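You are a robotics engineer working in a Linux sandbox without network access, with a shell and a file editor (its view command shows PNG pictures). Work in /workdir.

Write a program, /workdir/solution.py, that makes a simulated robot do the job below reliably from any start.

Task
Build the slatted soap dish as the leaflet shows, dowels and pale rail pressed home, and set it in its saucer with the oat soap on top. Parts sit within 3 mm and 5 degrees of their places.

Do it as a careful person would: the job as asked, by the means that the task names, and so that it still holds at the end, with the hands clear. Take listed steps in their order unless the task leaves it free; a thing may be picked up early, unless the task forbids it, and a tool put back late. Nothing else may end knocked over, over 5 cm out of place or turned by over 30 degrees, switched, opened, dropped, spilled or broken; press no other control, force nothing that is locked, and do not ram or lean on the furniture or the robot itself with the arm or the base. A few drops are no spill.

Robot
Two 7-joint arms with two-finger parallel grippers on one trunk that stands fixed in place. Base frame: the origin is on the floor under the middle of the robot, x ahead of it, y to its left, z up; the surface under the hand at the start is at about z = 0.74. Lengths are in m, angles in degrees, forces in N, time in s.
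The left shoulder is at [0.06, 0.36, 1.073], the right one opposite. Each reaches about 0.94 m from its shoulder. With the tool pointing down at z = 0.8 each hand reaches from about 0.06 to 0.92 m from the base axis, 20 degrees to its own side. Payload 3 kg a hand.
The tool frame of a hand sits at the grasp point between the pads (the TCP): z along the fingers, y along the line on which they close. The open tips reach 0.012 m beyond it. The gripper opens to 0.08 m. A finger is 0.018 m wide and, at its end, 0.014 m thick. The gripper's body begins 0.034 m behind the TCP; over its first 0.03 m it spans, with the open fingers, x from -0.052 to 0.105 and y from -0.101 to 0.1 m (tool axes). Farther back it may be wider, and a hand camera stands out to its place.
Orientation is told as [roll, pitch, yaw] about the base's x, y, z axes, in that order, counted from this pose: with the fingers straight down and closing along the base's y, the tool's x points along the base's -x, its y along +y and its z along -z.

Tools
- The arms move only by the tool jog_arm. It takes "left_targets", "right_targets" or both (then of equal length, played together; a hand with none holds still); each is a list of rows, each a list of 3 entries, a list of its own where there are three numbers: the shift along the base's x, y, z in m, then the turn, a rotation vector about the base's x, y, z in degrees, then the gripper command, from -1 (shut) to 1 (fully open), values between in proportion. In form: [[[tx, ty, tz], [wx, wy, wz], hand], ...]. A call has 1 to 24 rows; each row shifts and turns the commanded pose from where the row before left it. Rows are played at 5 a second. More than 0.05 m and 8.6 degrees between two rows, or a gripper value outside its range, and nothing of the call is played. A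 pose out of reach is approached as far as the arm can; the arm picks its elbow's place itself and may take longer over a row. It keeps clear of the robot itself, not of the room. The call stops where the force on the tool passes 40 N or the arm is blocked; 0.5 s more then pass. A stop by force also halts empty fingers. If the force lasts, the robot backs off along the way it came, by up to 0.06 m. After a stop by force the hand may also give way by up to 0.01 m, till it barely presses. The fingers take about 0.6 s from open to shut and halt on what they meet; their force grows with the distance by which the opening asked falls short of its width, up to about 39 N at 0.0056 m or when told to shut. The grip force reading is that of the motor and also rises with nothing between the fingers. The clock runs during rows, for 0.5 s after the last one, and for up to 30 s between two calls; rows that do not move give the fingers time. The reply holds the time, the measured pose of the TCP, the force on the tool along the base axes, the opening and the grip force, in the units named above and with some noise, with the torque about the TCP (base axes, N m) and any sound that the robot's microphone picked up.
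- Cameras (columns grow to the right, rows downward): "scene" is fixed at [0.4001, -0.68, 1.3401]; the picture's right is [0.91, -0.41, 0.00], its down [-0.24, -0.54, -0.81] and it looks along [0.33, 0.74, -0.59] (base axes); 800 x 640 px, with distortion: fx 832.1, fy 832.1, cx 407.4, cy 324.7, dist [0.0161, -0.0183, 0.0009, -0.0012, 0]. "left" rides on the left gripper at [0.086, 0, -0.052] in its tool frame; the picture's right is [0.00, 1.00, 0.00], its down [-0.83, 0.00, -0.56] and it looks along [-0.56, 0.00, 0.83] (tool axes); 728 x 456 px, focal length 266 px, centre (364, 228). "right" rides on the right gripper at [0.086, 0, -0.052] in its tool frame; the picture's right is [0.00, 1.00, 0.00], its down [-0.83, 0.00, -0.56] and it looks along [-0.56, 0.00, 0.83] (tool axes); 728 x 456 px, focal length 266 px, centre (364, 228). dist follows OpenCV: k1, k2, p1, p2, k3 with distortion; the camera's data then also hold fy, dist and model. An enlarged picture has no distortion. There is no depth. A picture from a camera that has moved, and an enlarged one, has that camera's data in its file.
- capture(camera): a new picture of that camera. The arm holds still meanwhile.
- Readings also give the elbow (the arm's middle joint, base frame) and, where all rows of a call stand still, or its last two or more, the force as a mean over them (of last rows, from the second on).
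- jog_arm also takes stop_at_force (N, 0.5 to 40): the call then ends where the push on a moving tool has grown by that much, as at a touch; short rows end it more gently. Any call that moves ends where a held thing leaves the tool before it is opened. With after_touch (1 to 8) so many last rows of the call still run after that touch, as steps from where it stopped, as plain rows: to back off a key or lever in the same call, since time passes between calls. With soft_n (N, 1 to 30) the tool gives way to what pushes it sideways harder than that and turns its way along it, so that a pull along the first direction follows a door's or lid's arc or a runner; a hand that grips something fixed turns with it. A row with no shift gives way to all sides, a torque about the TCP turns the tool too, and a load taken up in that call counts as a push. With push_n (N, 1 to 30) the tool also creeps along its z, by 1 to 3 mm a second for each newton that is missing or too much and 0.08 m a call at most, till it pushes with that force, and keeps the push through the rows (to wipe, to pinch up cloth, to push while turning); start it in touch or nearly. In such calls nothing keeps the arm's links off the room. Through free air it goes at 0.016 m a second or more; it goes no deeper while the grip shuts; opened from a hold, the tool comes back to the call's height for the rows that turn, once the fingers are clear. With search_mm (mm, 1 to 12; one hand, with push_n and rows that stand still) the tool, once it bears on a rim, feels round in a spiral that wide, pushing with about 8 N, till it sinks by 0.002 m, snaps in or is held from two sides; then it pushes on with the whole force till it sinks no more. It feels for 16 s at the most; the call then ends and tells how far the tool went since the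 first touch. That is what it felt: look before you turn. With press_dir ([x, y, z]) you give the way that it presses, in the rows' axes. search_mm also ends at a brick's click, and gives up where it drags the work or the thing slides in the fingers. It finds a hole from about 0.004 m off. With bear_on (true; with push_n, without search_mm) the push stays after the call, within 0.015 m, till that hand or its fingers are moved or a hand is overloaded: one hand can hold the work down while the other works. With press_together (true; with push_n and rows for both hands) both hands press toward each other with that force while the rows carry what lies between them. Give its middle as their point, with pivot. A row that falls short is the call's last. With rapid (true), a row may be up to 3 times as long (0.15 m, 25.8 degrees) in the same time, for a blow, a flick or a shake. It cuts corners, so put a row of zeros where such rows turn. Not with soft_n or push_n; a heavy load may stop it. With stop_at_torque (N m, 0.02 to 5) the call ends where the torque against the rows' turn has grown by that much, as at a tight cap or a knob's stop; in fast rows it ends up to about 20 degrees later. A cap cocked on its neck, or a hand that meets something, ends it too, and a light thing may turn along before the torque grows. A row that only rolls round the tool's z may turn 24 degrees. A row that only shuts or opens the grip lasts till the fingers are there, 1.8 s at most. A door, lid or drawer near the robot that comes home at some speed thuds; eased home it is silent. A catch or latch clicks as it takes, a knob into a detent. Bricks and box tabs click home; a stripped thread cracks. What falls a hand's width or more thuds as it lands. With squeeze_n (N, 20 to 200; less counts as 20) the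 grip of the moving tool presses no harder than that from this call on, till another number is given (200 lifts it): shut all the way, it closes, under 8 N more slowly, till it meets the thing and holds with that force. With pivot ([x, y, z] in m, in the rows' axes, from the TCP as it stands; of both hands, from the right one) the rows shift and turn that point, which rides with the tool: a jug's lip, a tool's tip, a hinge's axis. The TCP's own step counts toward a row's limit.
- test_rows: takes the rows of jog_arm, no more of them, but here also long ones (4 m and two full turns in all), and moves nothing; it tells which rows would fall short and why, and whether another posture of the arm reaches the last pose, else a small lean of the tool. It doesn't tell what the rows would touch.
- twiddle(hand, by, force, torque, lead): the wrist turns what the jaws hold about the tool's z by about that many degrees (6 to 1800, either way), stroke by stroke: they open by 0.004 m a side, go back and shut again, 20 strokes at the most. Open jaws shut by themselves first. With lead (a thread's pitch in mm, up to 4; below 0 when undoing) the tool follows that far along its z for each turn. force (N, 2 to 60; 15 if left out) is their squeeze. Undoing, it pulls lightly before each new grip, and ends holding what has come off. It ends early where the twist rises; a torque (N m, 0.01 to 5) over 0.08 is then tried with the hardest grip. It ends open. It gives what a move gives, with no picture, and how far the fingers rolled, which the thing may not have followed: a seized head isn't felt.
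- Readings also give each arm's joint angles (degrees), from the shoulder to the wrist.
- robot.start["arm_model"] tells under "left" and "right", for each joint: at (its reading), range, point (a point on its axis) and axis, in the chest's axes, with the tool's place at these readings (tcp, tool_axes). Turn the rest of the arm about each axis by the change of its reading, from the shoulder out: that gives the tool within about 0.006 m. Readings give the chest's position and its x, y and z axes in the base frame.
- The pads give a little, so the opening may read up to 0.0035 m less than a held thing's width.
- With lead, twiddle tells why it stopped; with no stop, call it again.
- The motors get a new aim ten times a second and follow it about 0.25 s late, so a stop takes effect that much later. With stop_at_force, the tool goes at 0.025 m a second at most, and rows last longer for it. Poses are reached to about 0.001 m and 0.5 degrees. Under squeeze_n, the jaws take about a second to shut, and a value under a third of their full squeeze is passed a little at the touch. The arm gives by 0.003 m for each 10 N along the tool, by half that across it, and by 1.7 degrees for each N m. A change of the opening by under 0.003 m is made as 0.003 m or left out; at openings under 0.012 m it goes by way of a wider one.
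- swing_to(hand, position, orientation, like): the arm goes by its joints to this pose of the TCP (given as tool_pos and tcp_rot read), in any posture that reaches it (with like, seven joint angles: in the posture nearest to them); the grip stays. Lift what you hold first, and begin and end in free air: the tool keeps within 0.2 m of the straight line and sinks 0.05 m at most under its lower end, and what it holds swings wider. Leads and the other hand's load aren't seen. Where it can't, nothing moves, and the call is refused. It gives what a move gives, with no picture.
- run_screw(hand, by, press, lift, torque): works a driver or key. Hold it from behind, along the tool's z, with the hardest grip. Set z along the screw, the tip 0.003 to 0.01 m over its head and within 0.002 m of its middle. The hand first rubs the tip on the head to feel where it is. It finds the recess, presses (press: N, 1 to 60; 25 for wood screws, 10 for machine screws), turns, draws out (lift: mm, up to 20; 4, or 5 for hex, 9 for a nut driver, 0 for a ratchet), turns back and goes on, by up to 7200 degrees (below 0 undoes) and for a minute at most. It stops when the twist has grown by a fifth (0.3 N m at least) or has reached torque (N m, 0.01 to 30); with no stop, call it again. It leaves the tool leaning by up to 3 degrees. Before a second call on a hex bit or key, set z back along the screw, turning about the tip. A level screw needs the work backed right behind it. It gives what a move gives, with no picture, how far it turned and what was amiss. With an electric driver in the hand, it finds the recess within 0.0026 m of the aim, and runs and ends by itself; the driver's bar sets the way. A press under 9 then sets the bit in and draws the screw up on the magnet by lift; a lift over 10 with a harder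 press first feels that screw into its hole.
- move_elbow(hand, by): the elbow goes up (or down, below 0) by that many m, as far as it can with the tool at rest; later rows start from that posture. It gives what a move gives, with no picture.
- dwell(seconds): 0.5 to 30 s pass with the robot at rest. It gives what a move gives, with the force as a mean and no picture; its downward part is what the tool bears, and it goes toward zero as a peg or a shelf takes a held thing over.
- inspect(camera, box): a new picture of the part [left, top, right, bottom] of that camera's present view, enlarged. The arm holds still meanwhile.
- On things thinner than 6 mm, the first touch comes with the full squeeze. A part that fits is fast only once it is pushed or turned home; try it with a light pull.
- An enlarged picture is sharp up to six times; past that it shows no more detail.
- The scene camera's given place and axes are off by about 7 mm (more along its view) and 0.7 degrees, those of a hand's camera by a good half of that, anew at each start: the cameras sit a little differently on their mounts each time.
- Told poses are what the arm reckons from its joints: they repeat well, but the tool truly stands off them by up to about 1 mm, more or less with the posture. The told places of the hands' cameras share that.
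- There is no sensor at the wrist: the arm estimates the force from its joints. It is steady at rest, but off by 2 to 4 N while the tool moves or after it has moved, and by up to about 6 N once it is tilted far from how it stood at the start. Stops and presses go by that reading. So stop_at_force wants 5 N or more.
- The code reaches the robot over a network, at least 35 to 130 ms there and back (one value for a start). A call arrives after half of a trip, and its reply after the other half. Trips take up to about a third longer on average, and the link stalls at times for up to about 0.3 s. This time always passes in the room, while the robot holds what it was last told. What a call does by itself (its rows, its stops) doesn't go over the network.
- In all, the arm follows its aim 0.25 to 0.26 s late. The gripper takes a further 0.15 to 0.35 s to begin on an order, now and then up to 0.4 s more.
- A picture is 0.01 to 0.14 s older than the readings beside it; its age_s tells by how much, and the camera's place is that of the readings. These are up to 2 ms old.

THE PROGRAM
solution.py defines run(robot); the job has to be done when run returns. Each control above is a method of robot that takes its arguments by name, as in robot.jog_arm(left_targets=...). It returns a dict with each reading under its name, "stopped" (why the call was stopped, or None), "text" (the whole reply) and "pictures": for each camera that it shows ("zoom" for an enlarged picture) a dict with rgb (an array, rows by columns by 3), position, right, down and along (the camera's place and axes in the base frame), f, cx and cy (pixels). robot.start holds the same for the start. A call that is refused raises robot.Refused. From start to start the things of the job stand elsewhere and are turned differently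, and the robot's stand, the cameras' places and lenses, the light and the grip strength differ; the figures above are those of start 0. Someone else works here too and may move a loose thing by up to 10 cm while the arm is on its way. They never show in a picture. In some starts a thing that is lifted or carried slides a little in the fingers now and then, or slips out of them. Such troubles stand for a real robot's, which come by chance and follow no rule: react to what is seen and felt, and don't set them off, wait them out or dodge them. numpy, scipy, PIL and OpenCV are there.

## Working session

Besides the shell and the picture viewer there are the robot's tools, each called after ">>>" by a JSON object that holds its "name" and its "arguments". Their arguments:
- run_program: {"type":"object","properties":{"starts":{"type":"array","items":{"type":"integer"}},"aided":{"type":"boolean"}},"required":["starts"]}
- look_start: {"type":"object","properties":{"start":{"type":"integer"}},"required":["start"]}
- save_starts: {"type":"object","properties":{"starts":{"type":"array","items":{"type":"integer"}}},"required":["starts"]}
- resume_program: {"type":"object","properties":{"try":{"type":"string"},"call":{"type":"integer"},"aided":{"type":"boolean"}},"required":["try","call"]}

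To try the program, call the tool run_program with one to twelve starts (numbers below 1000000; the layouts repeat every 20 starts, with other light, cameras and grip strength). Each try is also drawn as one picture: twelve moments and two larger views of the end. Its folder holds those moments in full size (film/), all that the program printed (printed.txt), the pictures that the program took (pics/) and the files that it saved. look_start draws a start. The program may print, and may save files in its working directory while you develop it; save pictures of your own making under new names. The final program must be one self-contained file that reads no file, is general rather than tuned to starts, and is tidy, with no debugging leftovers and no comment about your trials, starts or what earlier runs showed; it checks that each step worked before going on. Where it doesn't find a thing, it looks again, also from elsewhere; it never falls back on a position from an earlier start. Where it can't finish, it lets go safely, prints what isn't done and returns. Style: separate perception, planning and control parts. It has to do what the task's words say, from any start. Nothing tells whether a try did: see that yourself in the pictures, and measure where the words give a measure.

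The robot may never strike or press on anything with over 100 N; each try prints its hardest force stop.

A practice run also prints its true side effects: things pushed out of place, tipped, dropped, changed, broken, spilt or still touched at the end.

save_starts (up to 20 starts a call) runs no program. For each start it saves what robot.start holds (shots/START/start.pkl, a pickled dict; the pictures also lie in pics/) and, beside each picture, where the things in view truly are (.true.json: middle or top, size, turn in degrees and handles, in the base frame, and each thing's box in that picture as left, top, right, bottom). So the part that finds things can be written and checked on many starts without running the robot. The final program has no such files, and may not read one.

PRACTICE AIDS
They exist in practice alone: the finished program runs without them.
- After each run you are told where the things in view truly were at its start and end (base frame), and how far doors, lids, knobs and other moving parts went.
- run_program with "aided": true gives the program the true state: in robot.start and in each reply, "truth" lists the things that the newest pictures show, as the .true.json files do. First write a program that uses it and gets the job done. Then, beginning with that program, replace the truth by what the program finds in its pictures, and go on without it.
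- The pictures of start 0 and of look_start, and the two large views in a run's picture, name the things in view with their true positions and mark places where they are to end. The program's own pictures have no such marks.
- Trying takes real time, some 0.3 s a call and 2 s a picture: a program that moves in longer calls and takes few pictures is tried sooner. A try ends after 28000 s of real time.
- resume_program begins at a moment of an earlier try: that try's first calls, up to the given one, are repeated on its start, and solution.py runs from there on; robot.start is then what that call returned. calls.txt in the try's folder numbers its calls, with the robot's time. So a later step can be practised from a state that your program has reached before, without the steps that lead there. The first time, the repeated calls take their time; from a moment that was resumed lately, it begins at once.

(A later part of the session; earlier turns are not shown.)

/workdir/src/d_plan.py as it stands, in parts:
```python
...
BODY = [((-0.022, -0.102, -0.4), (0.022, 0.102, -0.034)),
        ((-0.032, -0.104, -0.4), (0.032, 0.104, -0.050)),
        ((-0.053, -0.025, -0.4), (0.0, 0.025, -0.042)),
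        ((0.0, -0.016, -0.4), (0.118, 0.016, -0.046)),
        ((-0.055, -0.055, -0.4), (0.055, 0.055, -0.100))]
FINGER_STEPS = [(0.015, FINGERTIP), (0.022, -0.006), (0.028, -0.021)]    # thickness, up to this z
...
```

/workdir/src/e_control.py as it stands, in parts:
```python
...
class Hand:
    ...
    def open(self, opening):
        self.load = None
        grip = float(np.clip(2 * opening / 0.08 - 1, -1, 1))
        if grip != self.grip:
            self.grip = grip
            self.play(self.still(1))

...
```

```bash
cd /workdir && cat src/d_plan.py src/e_control.py
```

```text
# ======================================================================================
# Planning: reach, clearance, grasps, free spots and routes
# ======================================================================================

SHOULDER = np.array([0.06, 0.36])
WRIST_RANGE = (-190.0, 100.0)
REACH = 0.785
LEAST_ROOM = 0.003

# The hand as boxes (lower and upper corner, tool frame), drawn out backwards along its approach.
BODY = [((-0.022, -0.102, -0.4), (0.022, 0.102, -0.034)),
        ((-0.032, -0.104, -0.4), (0.032, 0.104, -0.050)),
        ((-0.053, -0.025, -0.4), (0.0, 0.025, -0.042)),
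        ((0.0, -0.016, -0.4), (0.118, 0.016, -0.046)),
        ((-0.055, -0.055, -0.4), (0.055, 0.055, -0.100))]
FINGER_STEPS = [(0.015, FINGERTIP), (0.022, -0.006), (0.028, -0.021)]    # thickness, up to this z


@dataclass
class Grasp:
    """The tool's pose in a thing's frame, the width it grips and the opening it comes with."""
    tool: np.ndarray
    width: float
    opening: float


def grasps_across(width, height, places=(0.0,), spare=0.014):
    return [Grasp(down(x, 0, height, yaw), width, width + spare) for x in places for yaw in (0, 180)]


DOWEL_GRASP = Grasp(down(0, 0, 0.024, 0), 2 * DOWEL_RADIUS, 0.024)
RAIL_GRASPS = grasps_across(RAIL[1], 0.008)
RAIL_END_GRASPS = grasps_across(RAIL[1], 0.008, (0.0, -0.025, 0.025, -0.045, 0.045))
SOAP_GRASPS = grasps_across(SOAP[1], 0.0115, spare=0.012)
UPRIGHT_GRASPS = grasps_across(RAIL[1], RAIL_SPACING + 0.0075)
LEDGE_GRASPS = [Grasp(turn(x=90) @ grasp.tool, grasp.width, grasp.opening)
                for grasp in grasps_across(RAIL[2], DOWEL_RADIUS + 0.0015 + FINGERTIP)]


class Scene:
    """What is known to be on the table."""

    def __init__(self, table, things, fixtures):
        self.table, self.things, self.fixtures = table, things, fixtures

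    def named(self, name):
        return [thing for thing in self.things if thing.name == name]

    def pieces(self, *without):
        return [piece for thing in self.things if thing not in without for piece in thing.pieces()]

    def obstacles(self, *without):
        return np.vstack([self.fixtures] + [thing.skin() for thing in self.things if thing not in without])

    def inset(self, points):
        """How far the outermost of the points lies inside the table's edges."""
        cells = np.clip(np.round((points[:, :2] - MAP[0, 0]) / CELL).astype(int), 0, np.array(MAP.shape[:2]) - 1)
        return self.table[cells[:, 0], cells[:, 1]].min()


def yaw_of(tool):
    return heading(tool[:3, 1]) - 90


def from_shoulder(sign, position):
    return position[:2] - SHOULDER * [1, sign]


def wrist_angle(sign, tool):
    """Roughly the last joint's angle for this pose of the left (sign 1) or right (-1) hand."""
    return wrap(sign * (yaw_of(tool) - heading(from_shoulder(sign, place(tool)))) + 45) - 45


def strain(sign, tool):
    """From 0 for an easy pose to 1 at the limits of the arm's reach or wrist."""
    middle, half = np.mean(WRIST_RANGE), np.ptp(WRIST_RANGE) / 2
    stretch = (np.linalg.norm(from_shoulder(sign, place(tool))) - 0.5) / (REACH - 0.5)
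    return max(abs(stretch), abs(wrist_angle(sign, tool) - middle) / half)


def hand_boxes(opening, load=None):
    """The hand's boxes; a load is given by its points in the tool frame."""
    boxes = BODY + [((-0.01, -opening / 2 - thickness, -0.4), (0.01, opening / 2 + thickness, z))
                    for thickness, z in FINGER_STEPS]
    return np.array(boxes if load is None else boxes + [(load.min(axis=0), load.max(axis=0))])


def clearance(tool, boxes, obstacles):
    """The least distance between the hand's boxes and the obstacle points, 0.05 at the most."""
    local = apply(inverse(tool), obstacles)
    near = ((local > boxes[:, 0].min(axis=0) - 0.05) & (local < boxes[:, 1].max(axis=0) + 0.05)).all(axis=1)
    gaps = np.maximum(boxes[:, :1] - local[near], local[near] - boxes[:, 1:]).clip(0)
    return float(np.sqrt((gaps ** 2).sum(axis=-1).min(initial=0.05 ** 2)))


def merit(sign, tools, opening, obstacles):
    """How well these tool poses suit a hand: higher is better, and None if one is not possible."""
    effort = max(strain(sign, tool) for tool in tools)
    if effort > 1:
        return None
    room = min(clearance(tool, hand_boxes(opening), obstacles) for tool in tools)
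    return None if room < LEAST_ROOM else min(room, 0.015) / 0.015 - effort ** 4


def best(options):
    """Of (merit, choice) pairs, the choice with the highest merit; None if none is possible."""
    possible = [option for option in options if option[0] is not None]
    return max(possible, key=lambda option: option[0])[1] if possible else None


def plan_carry(pose, grasps, goals, obstacles, signs=(1, -1)):
    """The (sign, grasp) with which a hand best takes a thing from its pose to one of the goals."""
    def rate(sign, grasp, goal):
        value = merit(sign, [pose @ grasp.tool, goal @ grasp.tool], grasp.opening, obstacles)
        twist = abs(wrist_angle(sign, pose @ grasp.tool) - wrist_angle(sign, goal @ grasp.tool))
        return None if value is None else value - twist / 600 - 10 * abs(grasp.tool[0, 3])

    return best((rate(sign, grasp, goal), (sign, grasp)) for sign in signs for grasp in grasps for goal in goals)


def free_spots(scene, thing, near):
    """Poses on the open table for a thing, those nearest to a place and least turned first."""
    others = cKDTree(scene.obstacles(thing)[:, :2])
    moves = [(x, y, yaw) for x in np.arange(0.36, 0.74, 0.02) for y in np.arange(-0.36, 0.32, 0.02)
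             for yaw in (0, -30, 30, -60, 60, 90)]
    moves.sort(key=lambda move: np.hypot(move[0] - near[0], move[1] - near[1]) + abs(move[2]) / 2000)
    outline_points = thing.skin(np.eye(4))[::7]
    for x, y, yaw in moves:
        pose = slid(thing.pose, [x - thing.pose[0, 3], y - thing.pose[1, 3], yaw])
        points = apply(pose, outline_points)
        if scene.inset(points) > 0.02 and np.isinf(others.query(points[:, :2], distance_upper_bound=0.025)[0]).all():
            yield pose


def sweep(sign, start, goal, height):
    """Close-set poses from above the start to above the goal; the wrist turns the way it can."""
    wrists = [wrist_angle(sign, tool) for tool in (start, goal)]
    leans = [turn(z=-yaw_of(tool)) @ shift(*-place(tool)) @ tool for tool in (start, goal)]
    swing = rotation_between(*leans)
    count = 3 * int(max(distance(start, goal) / 0.045, abs(np.diff(wrists)[0]) / 6, np.linalg.norm(swing) / 6) + 1)
    poses = []
    for share in np.linspace(0, 1, count + 1):
        position = (1 - share) * place(start) + share * place(goal)
        yaw = heading(from_shoulder(sign, position)) + sign * np.interp(share, [0, 1], wrists)
        poses.append(shift(*position[:2], height) @ turn(z=yaw) @ turn(*share * swing) @ leans[0])
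    return poses


def plan_route(sign, start, goal, boxes, obstacles, lowest):
    """Waypoints of the level stretch between start and goal, as low as leaves good room."""
    for height in np.arange(max(start[2, 3], goal[2, 3], lowest), 1.2, 0.015):
        poses = sweep(sign, start, goal, height)
        if height > 1.05 or all(clearance(pose, boxes, obstacles) > 0.015 for pose in poses):
            return poses[::3]


def parking(sign):
    return down(0.38, 0.5 * sign, 1.08, 0)


def survey_poses(sign):
    """Four poses from which a hand sees the whole work area."""
    middle = -0.07
    return [down(x, middle + sign * y, z, -sign * yaw) for x, y, z, yaw in
            ((0.42, 0.05, 1.06, 0), (0.40, 0.30, 1.06, 0), (0.55, 0.29, 1.04, 90), (0.60, 0.17, 1.04, 170))]


def poses_around(sign, position, height, wrists):
    """Tool poses above a place, at several angles of the wrist, within the hand's reach."""
    offset = from_shoulder(sign, position)
    spot = position[:2] - offset * max(0.0, 1 - (REACH - 0.03) / np.linalg.norm(offset))
    return [down(*spot, height, heading(offset) + sign * wrist) for wrist in wrists]


def meeting_pose(giver):
    """The dish's pose for the handover: its pale rail leans to the giver, its face to the taker."""
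    return shift(0.48, -0.025 * giver, 0.872) @ turn(x=-45 * giver) @ turn(z=90 - 90 * giver)


# ======================================================================================
# Control: the two hands
# ======================================================================================

class Trouble(Exception):
    """A step did not work out; the job looks again and decides how to go on."""


class Hand:
    """One arm with its gripper and camera. It keeps track of its commanded pose and its load."""

    def __init__(self, robot, side):
        self.robot, self.side = robot, side
        self.sign = 1 if side == "left" else -1
        self.reading = robot.start
        self.aim = self.pose
        self.grip = 2 * self.opening / 0.08 - 1
        self.mount, self.white = np.zeros(6), None
        self.load, self.held, self.grasp = None, None, None

    @property
    def pose(self):
        pose = shift(*self.reading[self.side + "_tool_pos"])
        pose[:3, :3] = Rotation.from_euler("xyz", self.reading[self.side + "_tcp_rot"], degrees=True).as_matrix()
        return pose @ FINGERS_DOWN

    @property
    def opening(self):
        return min(0.08, float(self.reading[self.side + "_opening"]))

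    @property
    def lift(self):
        """The upward force on the tool."""
        return float(self.reading[self.side + "_ft_force"][2])

    def boxes(self):
        return hand_boxes(self.opening, self.load.skin(self.held) if self.load else None)

    def play(self, rows, **options):
        self.reading = self.robot.jog_arm(**{self.side + "_targets": rows}, **options)
        if self.load:
            self.load.pose = self.pose @ self.held
        return self.reading

    def still(self, count):
        return [[[0.0, 0.0, 0.0], [0.0, 0.0, 0.0], self.grip]] * count

    def rows(self, waypoints, speed):
        """Rows from the commanded pose through the waypoints, easing in and out."""
        rows = []
        for index, (start, end) in enumerate(zip([self.aim] + waypoints, waypoints)):
            step, swing = place(end) - place(start), rotation_between(start, end)
            need = max(np.linalg.norm(step) / (speed / 5), np.linalg.norm(swing) / min(8.0, 60 * speed))
            first, last = [0.5] * (index == 0), [0.5] * (index == len(waypoints) - 1)
            shares = first + [1.0] * int(np.ceil(max(need - sum(first + last), 1e-9 * (not first + last)))) + last
            rows += [[(step * share / sum(shares)).tolist(), (swing * share / sum(shares)).tolist(), self.grip]
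                     for share in shares]
        return rows

    def move(self, *waypoints, speed=0.22, settle=1, touching=False, **options):
        """Go through the waypoints. In free air, the pose reached becomes the commanded one."""
        rows = self.rows(list(waypoints), speed) + self.still(settle)
        for first in range(0, len(rows), 24):
            reply = self.play(rows[first:first + 24], **options)
            if reply["stopped"] or "out of reach" in reply["text"]:
                self.rest()
                raise Trouble(f"the {self.side} hand stopped short: {reply['stopped'] or 'out of reach'}")
        self.aim = waypoints[-1] if touching or not settle else self.pose
        if self.load and not self.holds():
            raise Trouble(f"the {self.load.name} slipped out of the {self.side} hand")

    def rest(self):
        self.play(self.still(3))
        self.aim = self.pose

    def open(self, opening):
        self.load = None
        grip = float(np.clip(2 * opening / 0.08 - 1, -1, 1))
        if grip != self.grip:
            self.grip = grip
            self.play(self.still(1))

    def holds(self):
        return -0.004 < self.opening - self.grasp.width < 0.003

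    def take(self, thing, grasp, squeeze=200):
        """Shut the fingers on a thing that lies between them."""
        self.grip, self.grasp = -1.0, grasp
        self.play(self.still(1), squeeze_n=squeeze)
        if not self.holds():
            self.rest()
        if not self.holds():
            self.open(grasp.opening)
            raise Trouble(f"the {self.side} hand missed the {thing.name}")
        self.load, self.held = thing, inverse(self.pose) @ thing.pose

    def press(self, goal, force, stride=0.002):
        """Go straight down to the goal and on, until something snaps home or resists with this force.

        The arm yields sideways under load, so each stride also steers the tool back over the goal.
        Gives whether a snap was heard and how far above the goal the tool ended.
        """
        outward = from_shoulder(self.sign, place(goal))
        outward = np.append(outward / np.linalg.norm(outward), 0.0)
        unloaded, push, snapped = self.lift, 0.0, False
        for _ in range(40):
            error = place(goal) - place(self.pose)
            if push >= force - 1 or error[2] > 0.007:
                break
            depth = float(np.clip((force - push) * 0.0004, 0.0007, stride))
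            step = [0.8 * error[0], 0.8 * error[1], -depth] - 0.1 * depth * outward * (push > 2)
            self.move(nudged(self.aim, [*step, *0.7 * rotation_between(self.pose, goal)]),
                      speed=0.02, settle=0, touching=True)
            push = self.lift - unloaded
            if "snap" in self.reading["text"] and not snapped:
                snapped, force = True, min(force, push + 6)
        short = self.pose[2, 3] - goal[2, 3]
        self.move(shift(z=short - 0.0005) @ goal, speed=0.04, touching=True)
        return snapped, short

    def look(self, box=None):
        if box is None:
            picture = self.robot.capture(camera=self.side)["pictures"][self.side]
        else:
            picture = self.robot.inspect(camera=self.side, box=box)["pictures"]["zoom"]
        view = View(picture, self.pose, self.opening, self.mount, self.white)
        if self.white is None:
            self.white = view.white
        return view
```

```bash
cd /workdir && cat src/f_job.py; cat mk.sh; cat exp/trace.py; cat res.py
```

```text
# ======================================================================================
# The job
# ======================================================================================

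CLOSE_UP = [150, 110, 578, 378]
SAFE_HEIGHT = 0.85
PRESS_FORCE = 36.0
ATTEMPTS = 5


class Job:
    """The steps of the job. Each one can be tried again after a trouble and a fresh look."""

    def __init__(self, robot):
        self.hands = {hand.sign: hand for hand in (Hand(robot, "left"), Hand(robot, "right"))}
        self.scene = None
        self.frame = self.pale = self.soap = self.saucer = self.block = None

    # ---- moving about and looking

    def travel(self, hand, goal, alone=True):
        """Up, across and down to the goal, with the other hand out of the way."""
        other = self.hands[-hand.sign]
        if alone and distance(other.pose, parking(other.sign)) > 0.02:
            self.travel(other, parking(other.sign), alone=False)
        obstacles = self.scene.obstacles(hand.load) if self.scene else np.zeros((0, 3))
        level = plan_route(hand.sign, hand.aim, goal, hand.boxes(), obstacles, SAFE_HEIGHT if self.scene else 1.04)
        if distance(hand.aim, level[0]) > 0.002:
            hand.move(level[0], speed=0.12 if hand.load else 0.2, settle=0)
        if distance(level[-1], goal) > 0.02:
            hand.move(*level[1:], settle=0)
            level = []
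        hand.move(*level[1:], goal, settle=2)

    def look_from(self, hand, poses):
        views = []
        for pose in poses:
            self.travel(hand, pose)
            views.append(hand.look())
        return views

    def sight(self, thing, view):
        """Measure a resting thing in a view; a trouble if it is not where it was."""
        others = self.scene.pieces(thing)
        pose, fit = locate([view], thing, thing.pose, others)
        if fit.quality < 0.5 or fit.seen.sum() < 0.2:
            raise Trouble(f"the {thing.name} is not where it was")
        thing.pose = pose

    def sight_load(self, hand, view):
        """Measure how the hand's load lies between the fingers."""
        held, fit = locate_in_hand(view, hand.load, hand.held, self.scene.pieces(hand.load))
        if fit.quality < 0.4:
            raise Trouble(f"the {hand.load.name} can't be made out in the {hand.side} hand")
        hand.held, hand.load.pose = held, view.tool @ held

    def survey(self):
        """Find the parts and what is in the way, and learn how the cameras sit on the hands."""
        self.scene = None
        views = {sign: self.look_from(hand, survey_poses(sign)) for sign, hand in self.hands.items()}
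        every = views[1] + views[-1]
        table = find_table(every)
        things = []
        for name in SIZES:
            poses = candidates(every, name, table)
            if not poses:
                raise Trouble(f"the {name} is not to be seen")
            things.append(Thing(name, poses[0]))
        for sign, hand in self.hands.items():
            poses, _ = calibrate(views[sign], things, 0.006, 0.4)
            hand.mount = views[sign][0].mount
        for thing in things:
            thing.pose = search(every, thing, table, [])
            if thing.pose is None:
                raise Trouble(f"the {thing.name} is not to be seen")
        self.frame, self.pale, self.soap, self.saucer, self.block = things
        things += dowels_in_block(every, self.block)
        known = [piece for thing in things for piece in thing.pieces()]
        foot, yaw, lean = find_leaflet(every, known)
        leaflet = leaflet_points(foot - 0.004, yaw, lean, np.arange(-0.5, 0.4, 0.008), np.arange(0, 0.34, 0.008))
        clutter = find_clutter(every, known, table, foot, yaw)
        self.scene = Scene(table, things, np.vstack([leaflet.reshape(-1, 3), clutter]))

    def tune_cameras(self):
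        """Refine each camera's seat by turning it above the nearer rail."""
        for sign in (-1, 1):
            hand = self.hands[sign]
            rail = min((self.frame, self.pale), key=lambda thing: np.linalg.norm(from_shoulder(sign, place(thing.pose))))
            poses = poses_around(sign, place(rail.pose), 0.885, (-130, -40, 50))
            views = self.look_from(hand, poses)
            _, fit = calibrate(views, [rail], 0.0015, 0.1)
            if fit.quality < 0.7:
                raise Trouble(f"the {rail.name} is not where it was")
            hand.mount = views[0].mount

    def look_again(self):
        """Find every thing afresh that no hand holds."""
        hand = min(self.hands.values(), key=lambda hand: hand.load is not None)
        views = self.look_from(hand, survey_poses(hand.sign))
        loads = [hand.load for hand in self.hands.values()]
        self.scene.things = [thing for thing in self.scene.things if thing.name != "dowel" or thing in loads]
        for thing in self.scene.things:
            if thing not in loads:
                pose = search(views, thing, self.scene.table, [])
                if pose is None:
                    raise Trouble(f"the {thing.name} is not to be seen")
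                thing.pose = pose
        self.scene.things += dowels_in_block(views, self.block)

    # ---- handling

    def holder(self, name):
        return next((hand for hand in self.hands.values() if hand.load and hand.load.name == name), None)

    def pick(self, thing, sign, grasp):
        """Look at a thing from just above, then grip it."""
        hand = self.hands[sign]
        hand.open(grasp.opening)
        self.travel(hand, thing.pose @ grasp.tool @ shift(z=-0.05))
        self.sight(thing, hand.look())
        tool = thing.pose @ grasp.tool
        hand.move(tool @ shift(z=-0.03), speed=0.1, settle=0)
        hand.move(tool, speed=0.05, stop_at_force=8)
        hand.take(thing, grasp, squeeze=25 if thing is self.soap else 200)
        return hand

    def bring(self, hand, target, seats, height, aside, box=None):
        """Bring the load to this height above one of its seats on the target. Gives the seat's tool pose."""
        def tool_at(seat):
            return target.pose @ seat @ inverse(hand.held)

        obstacles = self.scene.obstacles(hand.load)
        seat = best((merit(hand.sign, [tool_at(seat)], hand.grasp.opening, obstacles), seat) for seat in seats)
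        if seat is None:
            raise Trouble(f"the {hand.side} hand can't bring the {hand.load.name} to the {target.name}")
        stops = [shift(z=height + 0.012) @ tool_at(seat) @ shift(y=side * aside) for side in (1, -1)]
        self.travel(hand, max(stops, key=lambda stop: clearance(stop, hand.boxes(), obstacles)))
        for margin in (0.004, 0.001):
            view = hand.look(box)
            self.sight_load(hand, view)
            self.sight(target, view)
            hand.move(shift(z=height + margin) @ tool_at(seat), speed=0.04, settle=2)
        return tool_at(seat)

    def let_go(self, hand):
        hand.open(hand.grasp.opening)
        hand.move(hand.aim @ shift(z=-0.045), speed=0.08)

    def set_down(self, hand, tool):
        """Lower the load until it bears on what is under it, and let go."""
        hand.move(shift(z=0.003) @ tool, speed=0.04, stop_at_force=8)
        _, short = hand.press(tool, 5.0, stride=0.001)
        if short > 0.003:
            raise Trouble(f"the {hand.load.name} came to rest on something")
        self.let_go(hand)

    def move_aside(self, thing, grasps, near, suits):
        """Carry a thing to the free spot nearest to a place that suits what is to come."""
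        obstacles = self.scene.obstacles(thing)
        for spot in free_spots(self.scene, thing, near):
            plan = plan_carry(thing.pose, grasps, [spot], obstacles)
            if plan and suits(spot):
                hand = self.pick(thing, *plan)
                self.travel(hand, shift(z=0.02) @ spot @ inverse(hand.held))
                self.sight_load(hand, hand.look())
                self.set_down(hand, spot @ inverse(hand.held))
                return
        raise Trouble(f"there is no way to move the {thing.name}")

    # ---- building

    def dowel_plan(self, dowel, frame_pose, hole):
        """The hand for a dowel and the dowel's pose, turned to suit the grasp; None if there is none."""
        obstacles = self.scene.obstacles(dowel, self.frame)
        options = []
        for sign, half, yaw in itertools.product(self.hands, HALF_TURNS, range(0, 360, 15)):
            goal = frame_pose @ dowel_seat(hole) @ half @ DOWEL_GRASP.tool
            pose = shift(*place(dowel.pose)) @ turn(z=yaw)
            twist = abs(wrist_angle(sign, pose @ DOWEL_GRASP.tool) - wrist_angle(sign, goal))
            if twist < 50:
                value = merit(sign, [pose @ DOWEL_GRASP.tool, goal], DOWEL_GRASP.opening, obstacles)
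                options.append((None if value is None else value - twist / 300, (sign, pose)))
        return best(options)

    def pale_plan(self, pale_pose, frame_pose):
        """How to fetch the pale rail once the dowels have moved from the block to the frame."""
        dowels = [apply(frame_pose @ dowel_seat(hole), SOLIDS["dowel"].skin) for hole in range(len(HOLES))]
        obstacles = self.scene.obstacles(self.pale, self.frame, *self.scene.named("dowel"))
        standing = np.vstack([obstacles, apply(frame_pose, SOLIDS["dark rail"].skin)] + dowels)
        return best((merit(sign, [pale_pose @ grasp.tool], grasp.opening, standing), (sign, grasp))
                    for sign in self.hands for grasp in RAIL_GRASPS
                    if plan_carry(pale_pose, [grasp], [frame_pose @ PALE_SEAT @ half for half in HALF_TURNS],
                                  obstacles, [sign]))

    def make_room(self):
        """Move the rails, where need be, so that the dowels and the pale rail can be brought to the frame."""
        def takes_dowels(pose):
            return all(self.dowel_plan(dowel, pose, hole) for dowel in self.scene.named("dowel") for hole in (0, 5))

        if not takes_dowels(self.frame.pose):
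            self.move_aside(self.frame, RAIL_END_GRASPS, (0.5, 0.0), takes_dowels)
        if not self.pale_plan(self.pale.pose, self.frame.pose):
            self.move_aside(self.pale, RAIL_END_GRASPS, place(self.pale.pose),
                            lambda pose: self.pale_plan(pose, self.frame.pose))

    def fit_dowel(self):
        """Take a dowel from the block and press it into the next empty hole."""
        hand = self.holder("dowel")
        if not self.frame.fitted:
            self.frame.pose = min((self.frame.pose @ half for half in HALF_TURNS),
                                  key=lambda pose: abs(wrist_angle(1, pose @ FINGERS_DOWN) + 25))
        hole = max(set(range(len(HOLES))) - set(self.frame.fitted))
        if hand is None:
            dowels = sorted(self.scene.named("dowel"), key=lambda dowel: distance(dowel.pose, self.frame.pose))
            plan = dowels and self.dowel_plan(dowels[0], self.frame.pose, hole)
            if not plan:
                raise Trouble("no dowel is within reach")
            sign, dowels[0].pose = plan
            hand = self.pick(dowels[0], sign, DOWEL_GRASP)
        seats = [dowel_seat(hole) @ half for half in HALF_TURNS]
        if strain(hand.sign, self.frame.pose @ seats[0] @ DOWEL_GRASP.tool) < 0.95:
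            seats = seats[:1]
        tool = self.bring(hand, self.frame, seats, HOLE_DEPTH, 0.02, CLOSE_UP)
        snapped, short = hand.press(tool, PRESS_FORCE)
        if short > 0.006 and not snapped:
            hand.move(shift(z=0.02) @ tool, speed=0.04)
            raise Trouble("the dowel did not go into its hole")
        self.scene.things.remove(hand.load)
        self.frame.fitted[hole] = (SOLIDS["dowel"], dowel_seat(hole))
        self.let_go(hand)

    def check_frame(self):
        """Look at the frame from the side, and press home with the fingertips what stands proud."""
        sign, tool = best((merit(sign, [tool], 0.08, self.scene.obstacles()), (sign, tool)) for sign in self.hands
                          for tool in (self.frame.pose @ down(0, 0, 0.15, yaw) for yaw in (-90, 90)))
        hand = self.hands[sign]
        hand.open(0.06)
        view, = self.look_from(hand, [tool])
        self.sight(self.frame, view)
        for key, (proud, support) in seating([view], self.frame, self.scene.pieces(self.frame)).items():
            if proud > 0.001 or support < 0.3:
                print("PROUD", key, proud, support)

    def fit_pale_rail(self):
        hand = self.holder("pale rail")
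        if hand is None:
            if not self.pale_plan(self.pale.pose, self.frame.pose):
                self.move_aside(self.pale, RAIL_END_GRASPS, place(self.pale.pose),
                                lambda pose: self.pale_plan(pose, self.frame.pose))
            hand = self.pick(self.pale, *self.pale_plan(self.pale.pose, self.frame.pose))
        tool = self.bring(hand, self.frame, [PALE_SEAT @ half for half in HALF_TURNS], HOLE_DEPTH, 0.04)
        snapped, short = hand.press(tool, PRESS_FORCE)
        if short > 0.006 and not snapped:
            hand.move(shift(z=0.02) @ tool, speed=0.04)
            raise Trouble("the pale rail did not go onto the dowels")
        self.scene.things.remove(self.pale)
        self.frame.fitted["pale rail"] = (SOLIDS["pale rail"], PALE_SEAT)
        self.let_go(hand)

    # ---- laying the dish in its saucer

    def handover_plan(self, pose):
        """The giver, its grasp and the taker's grasp for a dish standing at this pose; or None."""
        obstacles = self.scene.obstacles(self.frame)
        options = []
        for giver, first, second, half in itertools.product(self.hands, UPRIGHT_GRASPS, LEDGE_GRASPS, HALF_TURNS):
            meeting = meeting_pose(giver) @ second.tool
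            giving = merit(giver, [pose @ first.tool], first.opening, obstacles)
            taking = merit(-giver, [meeting, self.saucer.pose @ half @ DISH_SEAT @ second.tool], second.opening,
                           obstacles)
            if giving is not None and taking is not None:
                options.append((giving + 2 * taking - abs(wrap(yaw_of(meeting))) / 900, (giver, first, second)))
        return best(options)

    def turn_dish_flat(self):
        """One hand lifts the dish by the pale rail and tilts it; the other takes the dark rail's ledge."""
        if not self.handover_plan(self.frame.pose):
            self.move_aside(self.frame, UPRIGHT_GRASPS, (0.5, 0.0), self.handover_plan)
        sign, first, second = self.handover_plan(self.frame.pose)
        giver, taker = self.pick(self.frame, sign, first), self.hands[-sign]
        meeting = meeting_pose(sign)
        if (meeting @ first.tool)[0, 0] > 0:
            giver.held = giver.held @ HALF_TURNS[1]
        self.travel(giver, meeting @ inverse(giver.held))
        self.sight_load(giver, giver.look())
        taker.open(second.opening + 0.004)
        self.travel(taker, self.frame.pose @ second.tool @ shift(z=-0.12), alone=False)
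        taker.move(self.frame.pose @ second.tool @ shift(z=-0.035), speed=0.1, settle=2)
        view = taker.look()
        held, fit = locate_in_hand(view, self.frame, inverse(view.tool) @ self.frame.pose, [])
        if fit.quality < 0.4:
            raise Trouble("the dish can't be made out for the handover")
        self.frame.pose = view.tool @ held
        taker.move(self.frame.pose @ second.tool, speed=0.04, stop_at_force=8)
        taker.take(self.frame, second)
        giver.open(first.opening)
        giver.move(giver.aim @ shift(z=-0.03), speed=0.06, settle=0)
        giver.move(giver.aim @ shift(z=-0.07))

    def lay_dish(self):
        hand = self.holder("dark rail")
        if hand is None:
            self.turn_dish_flat()
            hand = self.holder("dark rail")
        seats = [half @ DISH_SEAT for half in HALF_TURNS]
        self.set_down(hand, self.bring(hand, self.saucer, seats, 0.02, 0.04))

    def lay_soap(self):
        hand = self.holder("soap")
        seats = [SOAP_SEAT @ half for half in HALF_TURNS]
        if hand is None:
            def plan(pose):
                return plan_carry(pose, SOAP_GRASPS, [self.frame.pose @ seat for seat in seats],
                                  self.scene.obstacles(self.soap))

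            if not plan(self.soap.pose):
                self.move_aside(self.soap, SOAP_GRASPS, place(self.soap.pose), plan)
            hand = self.pick(self.soap, *plan(self.soap.pose))
        self.set_down(hand, self.bring(hand, self.frame, seats, 0.015, 0.04))

    def finish(self):
        for hand in self.hands.values():
            self.travel(hand, parking(hand.sign), alone=False)

    def recover(self):
        for hand in self.hands.values():
            if hand.load and not hand.holds():
                raise Trouble("dropped")
        if self.scene:
            self.look_again()

    def steps(self):
        return ([("find the parts", self.survey), ("tune the cameras", self.tune_cameras),
                 ("make room", self.make_room)]
                + [(f"fit dowel {number + 1}", self.fit_dowel) for number in range(len(HOLES))]
                + [("check the dowels", self.check_frame), ("fit the pale rail", self.fit_pale_rail),
                   ("check the pale rail", self.check_frame), ("lay the dish in the saucer", self.lay_dish),
                   ("lay the soap on the dish", self.lay_soap), ("withdraw", self.finish)])


def run(robot):
    job = Job(robot)
    for title, step in job.steps():
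        for attempt in range(ATTEMPTS):
            try:
                if attempt:
                    job.recover()
                step()
                break
            except Trouble as trouble:
                print(f"{title}: {trouble}")
                if "dropped" in str(trouble):
                    job.finish()
                    return
        else:
            print("not done:", title)
            return
    print("done")
#!/bin/sh
cd /workdir
if [ "$1" = final ]; then cat src/*.py > solution.py; else cat src/*.py exp/trace.py $1 > solution.py; fi
python3 -c "import ast;ast.parse(open('solution.py').read())" && (python3 -m pyflakes solution.py 2>/dev/null | head; wc -l solution.py)


# ---- development tracing (not part of the final program)
import pickle, traceback, time as _time
np.set_printoptions(precision=4,suppress=True,linewidth=200)
_F=[]; _V=[]; _TR=[None]; _N=[0]; _T=[0]
def L(*a): _F.append(f"[{_N[0]} {_T[0]:.0f}s] "+' '.join(str(x) for x in a))
def _d(a,b): return (np.r_[(place(b)-place(a))*1000,rotation_between(a,b)]).round(1)
def _wrap(owner,name,after):
    f=owner[name] if isinstance(owner,dict) else getattr(owner,name)
    def g(*a,**k):
        r=f(*a,**k); after(r,*a,**k); return r
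    if isinstance(owner,dict): owner[name]=g
    else: setattr(owner,name,g)
def _play(r,h,rows,**k):
    _N[0]+=1; _T[0]=r['time']
    ex=[l for l in r['text'].split('\n') if not l.startswith(('left_','right_','chest','time',"left joints","right joints"))]
    if r['stopped'] or ex: L('  jog',h.side,place(h.pose),'op',h.opening,'F',r[h.side+'_ft_force'],r['stopped'] or '',ex)
    if _P: _P[0].append(f"{(h.pose[2,3]-_P[1][2,3])*1000:.1f}:{h.lift:.0f}({(h.pose[0,3]-_P[1][0,3])*1000:.1f},{(h.pose[1,3]-_P[1][1,3])*1000:.1f})"+'S'*('snap' in r['text']))
_P=[]
_wrap(Hand,'play',_play)
_press=Hand.press
def _pr(h,goal,*a,**k):
    _P[:]=[[],goal]
    try: return _press(h,goal,*a,**k)
    finally: L('  press',' '.join(_P[0])); _P.clear()
Hand.press=_pr
_VI=View.__init__
def _vi(v,pic,*a,**k):
    _VI(v,pic,*a,**k); _N[0]+=1; v.no=len(_V); _V.append(dict(pic=pic,args=a,n=_N[0],truth=_TR[0]))
View.__init__=_vi
_wrap(globals(),'locate',lambda r,views,thing,guess,*a,**k: len(views)==1 and L('  locate',thing.name,'v',views[0].no,place(r[0]),round(heading(r[0][:3,0]),1),'d',_d(guess,r[0])[[0,1,5]],'q',round(r[1].quality,2),'seen',r[1].seen.sum().round(2)))
_wrap(globals(),'locate_in_hand',lambda r,view,thing,held,*a,**k: L('  in hand',thing.name,'v',view.no,(place(r[0])*1000).round(1),'d',_d(held,r[0]),'q',round(r[1].quality,2),'seen',r[1].seen.sum().round(2)))
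_wrap(globals(),'calibrate',lambda r,views,*a,**k: L('  calibrate',(views[0].mount*[1e3,1e3,1e3,1,1,1]).round(2),r[1].support.round(2)))
_wrap(globals(),'search',lambda r,views,thing,*a,**k: L('  search',thing.name,None if r is None else (place(r),round(heading(r[:3,0])))))
_wrap(globals(),'seating',lambda r,*a,**k: L('  seating',{k:(round(float(a)*1000,1),round(float(b),2)) for k,(a,b) in r.items()}))
_wrap(Hand,'take',lambda r,h,t,*a,**k: L('  take',h.side,t.name,place(h.pose),'yaw',round(yaw_of(h.pose)),'op',h.opening,h.reading[h.side+'_grip_force']))
_print=print
def print(*a): L('PRINT',*a); _print(*[str(x)[:90] for x in a])
_run=run
class _R:
    def __init__(s,r): s._r=r; s.start=r.start; s.Refused=r.Refused
    def __getattr__(s,n):
        def f(**k):
            r=getattr(s._r,n)(**k)
            if r.get('truth'): _TR[0]=r['truth']
            return r
        return f
def run(robot):
    t=_time.process_time()
    try: _run(_R(robot))
    except Exception: L(traceback.format_exc()); _print(traceback.format_exc()[-400:])
    finally:
        L('cpu',_time.process_time()-t); open('trace.txt','w').write('\n'.join(_F)+'\n'); pickle.dump(_V,open('views.pkl','wb'))
import sys,glob,re
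# compact summary of the traces of a run number
for d in sorted(glob.glob(f'/workdir/runs/{int(sys.argv[1]):03d}_start*'),key=lambda d:int(d.split('start')[1])):
    try: T=open(d+'/trace.txt').read().split('\n')
    except Exception: print(d,'no trace'); continue
    print('==',d.split('/')[-1],T[-2][:40])
    for l in T:
        m=re.search(r' q ([\d.]+) seen ([\d.]+)',l)
        odd='PRINT' in l or 'Error' in l or ('  jog' in l and 'snap' not in l) or (m and float(m.group(1))<0.75)
        m=re.search(r'in hand.* d \[([^\]]*)\]',l)
        if m and max(abs(float(x)) for x in m.group(1).split())>2.0: odd=True
        if odd: print('  ',l[:int(sys.argv[2]) if len(sys.argv)>2 else 200])
```

```bash
cd /workdir && python3 - <<'E'
import re
p='src/d_plan.py'
s=open(p).read()
old=s[s.index('    boxes = BODY + [((-0.01, -opening'):s.index('    return np.array(boxes if load')]
new='''    boxes = BODY + [((-0.01, low, -0.4), (0.01, low + thickness, z)) for thickness, z in FINGER_STEPS
                    for low in (opening / 2, -opening / 2 - thickness)]
'''
s=s.replace(old,new)
open(p,'w').write(s)
E
./mk.sh; cat runs/013_start0/calls.txt | tail -30 | cut -c1-150
```

```text
1312 solution.py
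236 354.6 s jog_arm
237 354.7 s capture
238 357.3 s jog_arm
239 357.4 s capture
240 362.0 s jog_arm
241 362.1 s capture
242 366.1 s jog_arm
243 366.2 s capture
244 371.6 s jog_arm
245 377.1 s jog_arm
246 380.1 s jog_arm
247 380.2 s capture
248 382.8 s jog_arm
249 382.9 s capture
250 387.2 s jog_arm
251 388.6 s jog_arm
252 388.7 s capture
253 392.5 s jog_arm
254 392.6 s capture
255 398.1 s jog_arm
256 403.5 s jog_arm
257 406.5 s jog_arm
258 406.6 s capture
259 409.2 s jog_arm
260 409.3 s capture
261 413.5 s jog_arm
262 414.9 s jog_arm
263 415.1 s capture
264 418.9 s jog_arm
265 419.0 s capture
```

>>> {"name": "run_program", "arguments": {"starts": [0], "aided": true}}

```text
start 0: the program ran to its end; ended at 504 s after 326 calls; force stops 0; side effects: none; picture: runs/014_start0/film.png
truly, at the start (base frame, m): drip saucer middle [0.709, -0.082, 0.746], turned -97.0 degrees; dark rail middle [0.507, -0.008, 0.747], turned 131.0 degrees; oat soap middle [0.706, -0.255, 0.753], turned 127.0 degrees; slat dowel middle [0.605, 0.112, 0.783], turned 103.0 degrees; slat dowel middle [0.613, 0.073, 0.783], turned 103.0 degrees; slat dowel middle [0.644, 0.121, 0.783], turned 103.0 degrees; slat dowel middle [0.652, 0.082, 0.783], turned 103.0 degrees; slat dowel middle [0.683, 0.13, 0.783], turned 103.0 degrees; slat dowel middle [0.692, 0.091, 0.783], turned 103.0 degrees; pale rail middle [0.571, -0.235, 0.747], turned 12.0 degrees; dowel block middle [0.648, 0.102, 0.752], turned -77.0 degrees; rose lip balm middle [0.555, -0.482, 0.776], turned -125.0 degrees; honey lip balm middle [0.605, -0.482, 0.776], turned -25.0 degrees; mint lip balm middle [0.555, -0.528, 0.776], turned -75.0 degrees; honey lip balm middle [0.655, -0.482, 0.776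], turned -100.0 degrees; mint lip balm middle [0.605, -0.528, 0.776], turned -150.0 degrees
truly, at the end (base frame, m): drip saucer middle [0.709, -0.082, 0.746], turned -97.0 degrees; dark rail middle [0.673, -0.077, 0.758], turned 82.0 degrees; oat soap middle [0.709, -0.082, 0.775], turned 82.0 degrees; slat dowel middle [0.705, -0.111, 0.757], turned 83.0 degrees; slat dowel middle [0.703, -0.13, 0.757], turned 83.0 degrees; slat dowel middle [0.71, -0.072, 0.757], turned 83.0 degrees; slat dowel middle [0.708, -0.091, 0.757], turned 83.0 degrees; slat dowel middle [0.715, -0.033, 0.757], turned 83.0 degrees; slat dowel middle [0.713, -0.053, 0.757], turned 83.0 degrees; pale rail middle [0.745, -0.087, 0.758], turned 82.0 degrees; rose lip balm middle [0.555, -0.482, 0.776], turned -125.0 degrees; mint lip balm middle [0.555, -0.528, 0.776], turned -75.0 degrees; honey lip balm middle [0.605, -0.482, 0.776], turned -25.0 degrees; mint lip balm middle [0.605, -0.528, 0.776], turned -150.0 degrees; pouring block middle [0.605, -0.505, 0.75], turned -90.0 degrees; honey lip balm middle [0.655, -0.482, 0.776], turned -100.0 degrees
lay the soap on the dish: the soap is not where it was
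done
```

```bash
cd /workdir && python3 res.py 14 && tail -45 runs/014_start0/trace.txt | cut -c1-260
```

```text
== 014_start0 [326 504s] cpu 19.717991997000002
   [270 402s]   locate saucer v 40 [ 0.7104 -0.0813  0.7465] 82.7 d [-0.3 -0.8 -0.2] q 0.67 seen 0.39
   [272 405s]   locate saucer v 41 [ 0.7088 -0.0813  0.7465] 82.3 d [-1.6  0.1 -0.4] q 0.71 seen 0.56
   [286 423s]   locate soap v 42 [ 0.7071 -0.2499  0.753 ] -53.7 d [-0.6  3.8 -0.9] q 0.03 seen 1.0
   [286 423s] PRINT lay the soap on the dish: the soap is not where it was
   [326 504s] PRINT done
[183 263s]   locate dowel v 29 [0.6829 0.1304 0.783 ] -30.0 d [-0.1 -1.  -0. ] q 0.98 seen 0.67
[186 268s]   take left dowel [0.6829 0.1304 0.8077] yaw -30 op 0.0101 39.3
[190 272s]   in hand dowel v 30 [ 0.1  0.2 24.2] d [ 0.1  0.2 -0.5  0.2 -0.1 -0. ] q 1.0 seen 0.46
[190 272s]   locate dark rail v 30 [ 0.5086 -0.0065  0.7475] -48.2 d [ 0.3 -0.  -0.2] q 0.85 seen 0.74
[192 274s]   in hand dowel v 31 [ 0.4  0.3 23.9] d [ 0.3  0.2 -0.2 -0.   0.1 -0. ] q 1.0 seen 0.36
[192 274s]   locate dark rail v 31 [ 0.5086 -0.0064  0.7475] -48.1 d [-0.   0.2  0.1] q 1.0 seen 0.61
[201 284s]   jog left [0.4764 0.0295 0.8086] op 0.0098 F [-0.2, -1.3, 16.3]  ['heard: snap']
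[203 286s]   press 8.6:3(0.5,-0.3) 7.5:5(-0.3,-0.5) 6.6:7(-0.9,0.4) 5.8:10(0.0,0.4) 4.9:13(0.1,-0.1) 4.2:16(-0.1,-0.0) 2.5:16(0.5,-0.1) 0.7:16(0.4,0.2)S 0.5:22(0.3,-0.1) 0.5:5(0.4,-0.2)
[211 302s]   locate dark rail v 32 [ 0.5076 -0.0069  0.7475] -48.6 d [-1.  -0.5 -0.6] q 0.83 seen 5.24
[211 302s]   seating {5: (-0.2, 1.0), 4: (0.0, 0.79), 3: (-0.0, 1.0), 2: (-0.1, 1.0), 1: (-0.4, 0.99), 0: (-0.8, 0.43)}
[215 308s]   locate pale rail v 33 [ 0.5714 -0.2343  0.7475] 12.1 d [-1.2 -0.7 -0.2] q 0.94 seen 1.0
[218 312s]   take right pale rail [ 0.5716 -0.2343  0.7558] yaw 12 op 0.0244 39.3
[221 319s]   in hand pale rail v 34 [0.  0.2 8.2] d [-0.2  0.1 -0.1 -0.  -0.1  0.1] q 1.0 seen 0.84
[221 319s]   locate dark rail v 34 [ 0.5077 -0.0067  0.7475] -48.7 d [ 0.1  0.1 -0.1] q 0.93 seen 2.42
[223 321s]   in hand pale rail v 35 [-0.2  0.   8.3] d [-0.2 -0.2  0.1 -0.  -0.3  0. ] q 0.99 seen 0.84
[223 321s]   locate dark rail v 35 [ 0.508  -0.0064  0.7475] -48.4 d [0.3 0.4 0.2] q 0.92 seen 0.43
[234 333s]   jog right [ 0.5084 -0.0063  0.8289] op 0.0244 F [-0.1, 1.9, 21.3]  ['heard: snap']
[236 336s]   press 8.7:2(-0.0,0.9) 6.4:3(-0.4,-0.2) 4.1:2(0.4,-0.9) 2.4:2(-0.3,0.9) 1.3:5(0.4,-0.3) 1.2:9(0.2,0.2) 1.2:13(0.1,0.3) 1.0:17(0.2,0.5) 0.9:21(0.4,0.5) 0.1:21(0.3,0.2)S 0.1:28(0.3,0.2) 0.1:4(0.2,0.1)
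[242 345s]   locate dark rail v 36 [ 0.5088 -0.0065  0.7475] -48.3 d [ 0.8 -0.1  0.1] q 0.96 seen 3.01
[242 345s]   seating {5: (0.0, 0.96), 4: (-0.0, 1.0), 3: (0.0, 1.0), 2: (0.0, 1.0), 1: (0.0, 0.85), 0: (-0.0, 0.79), 'pale rail': (0.0, 1.0)}
[248 358s]   locate dark rail v 37 [ 0.5088 -0.0058  0.7475] -48.1 d [0.1 0.6 0.2] q 0.98 seen 1.26
[251 363s]   take left dark rail [ 0.5087 -0.0059  0.8281] yaw -48 op 0.0246 39.1
[254 369s]   in hand dark rail v 38 [-0.8 -0.2 79.5] d [-0.6 -0.3 -1.1  0.2 -0.1  0.1] q 0.99 seen 1.21
[260 384s]   in hand dark rail v 39 [-1.  -0.7 53.4] d [-1.2  0.1  0.3  0.1  0.2  0.3] q 0.84 seen 3.99
[262 388s]   take right dark rail [ 0.4807 -0.037   0.8848] yaw -180 op 0.0146 39.4
[270 402s]   in hand dark rail v 40 [-0.5  0.3 18.6] d [ 0.2  0.1 -0.1  0.  -0.2  0.1] q 0.88 seen 2.85
[270 402s]   locate saucer v 40 [ 0.7104 -0.0813  0.7465] 82.7 d [-0.3 -0.8 -0.2] q 0.67 seen 0.39
[272 405s]   in hand dark rail v 41 [-0.7  0.3 18.2] d [-0.2  0.1 -0.4 -0.1 -0.   0. ] q 0.89 seen 2.84
[272 405s]   locate saucer v 41 [ 0.7088 -0.0813  0.7465] 82.3 d [-1.6  0.1 -0.4] q 0.71 seen 0.56
[279 414s]   press 2.1:1(0.1,0.2) 1.0:1(0.2,0.4) 0.9:3(-0.2,-0.6) 0.9:6(-0.2,-0.6) 1.2:2(-0.1,-0.1)
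[286 423s]   locate soap v 42 [ 0.7071 -0.2499  0.753 ] -53.7 d [-0.6  3.8 -0.9] q 0.03 seen 1.0
[286 423s] PRINT lay the soap on the dish: the soap is not where it was
[298 449s]   search dark rail (array([ 0.674 , -0.0757,  0.7582]), -97)
[298 449s]   search soap (array([ 0.6483, -0.2252,  0.753 ]), -52)
[298 449s]   search saucer (array([ 0.711 , -0.0806,  0.7465]), 83)
[298 449s]   search block (array([0.6492, 0.1029, 0.752 ]), 13)
[304 471s]   locate soap v 47 [ 0.6462 -0.2259  0.753 ] -52.4 d [-2.1 -0.8  0.1] q 1.0 seen 1.0
[307 476s]   take right soap [ 0.6465 -0.2263  0.7643] yaw -232 op 0.0498 23.3
[311 482s]   in hand soap v 48 [-0.   0.3 10.8] d [ 0.4  0.2 -0.5 -0.2 -0.2 -0.3] q 0.98 seen 0.86
[311 482s]   locate dark rail v 48 [ 0.6728 -0.0767  0.7582] -97.9 d [-1.2 -1.  -0.5] q 0.87 seen 2.12
[313 484s]   in hand soap v 49 [ 0.2  0.8 10.6] d [ 0.2  0.5 -0.2 -0.   0.4  0.1] q 0.98 seen 0.86
[313 484s]   locate dark rail v 49 [ 0.6725 -0.0771  0.7582] -97.7 d [-0.3 -0.3  0.2] q 0.88 seen 1.16
[321 493s]   press 1.7:0(-0.2,-0.1) 1.5:0(-0.2,-0.1) 0.6:1(-0.2,-0.2) 0.4:3(0.3,0.4) 0.1:6(0.3,-0.1) 0.4:2(-0.8,0.3)
[326 504s] PRINT done
[326 504s] cpu 19.717991997000002
```

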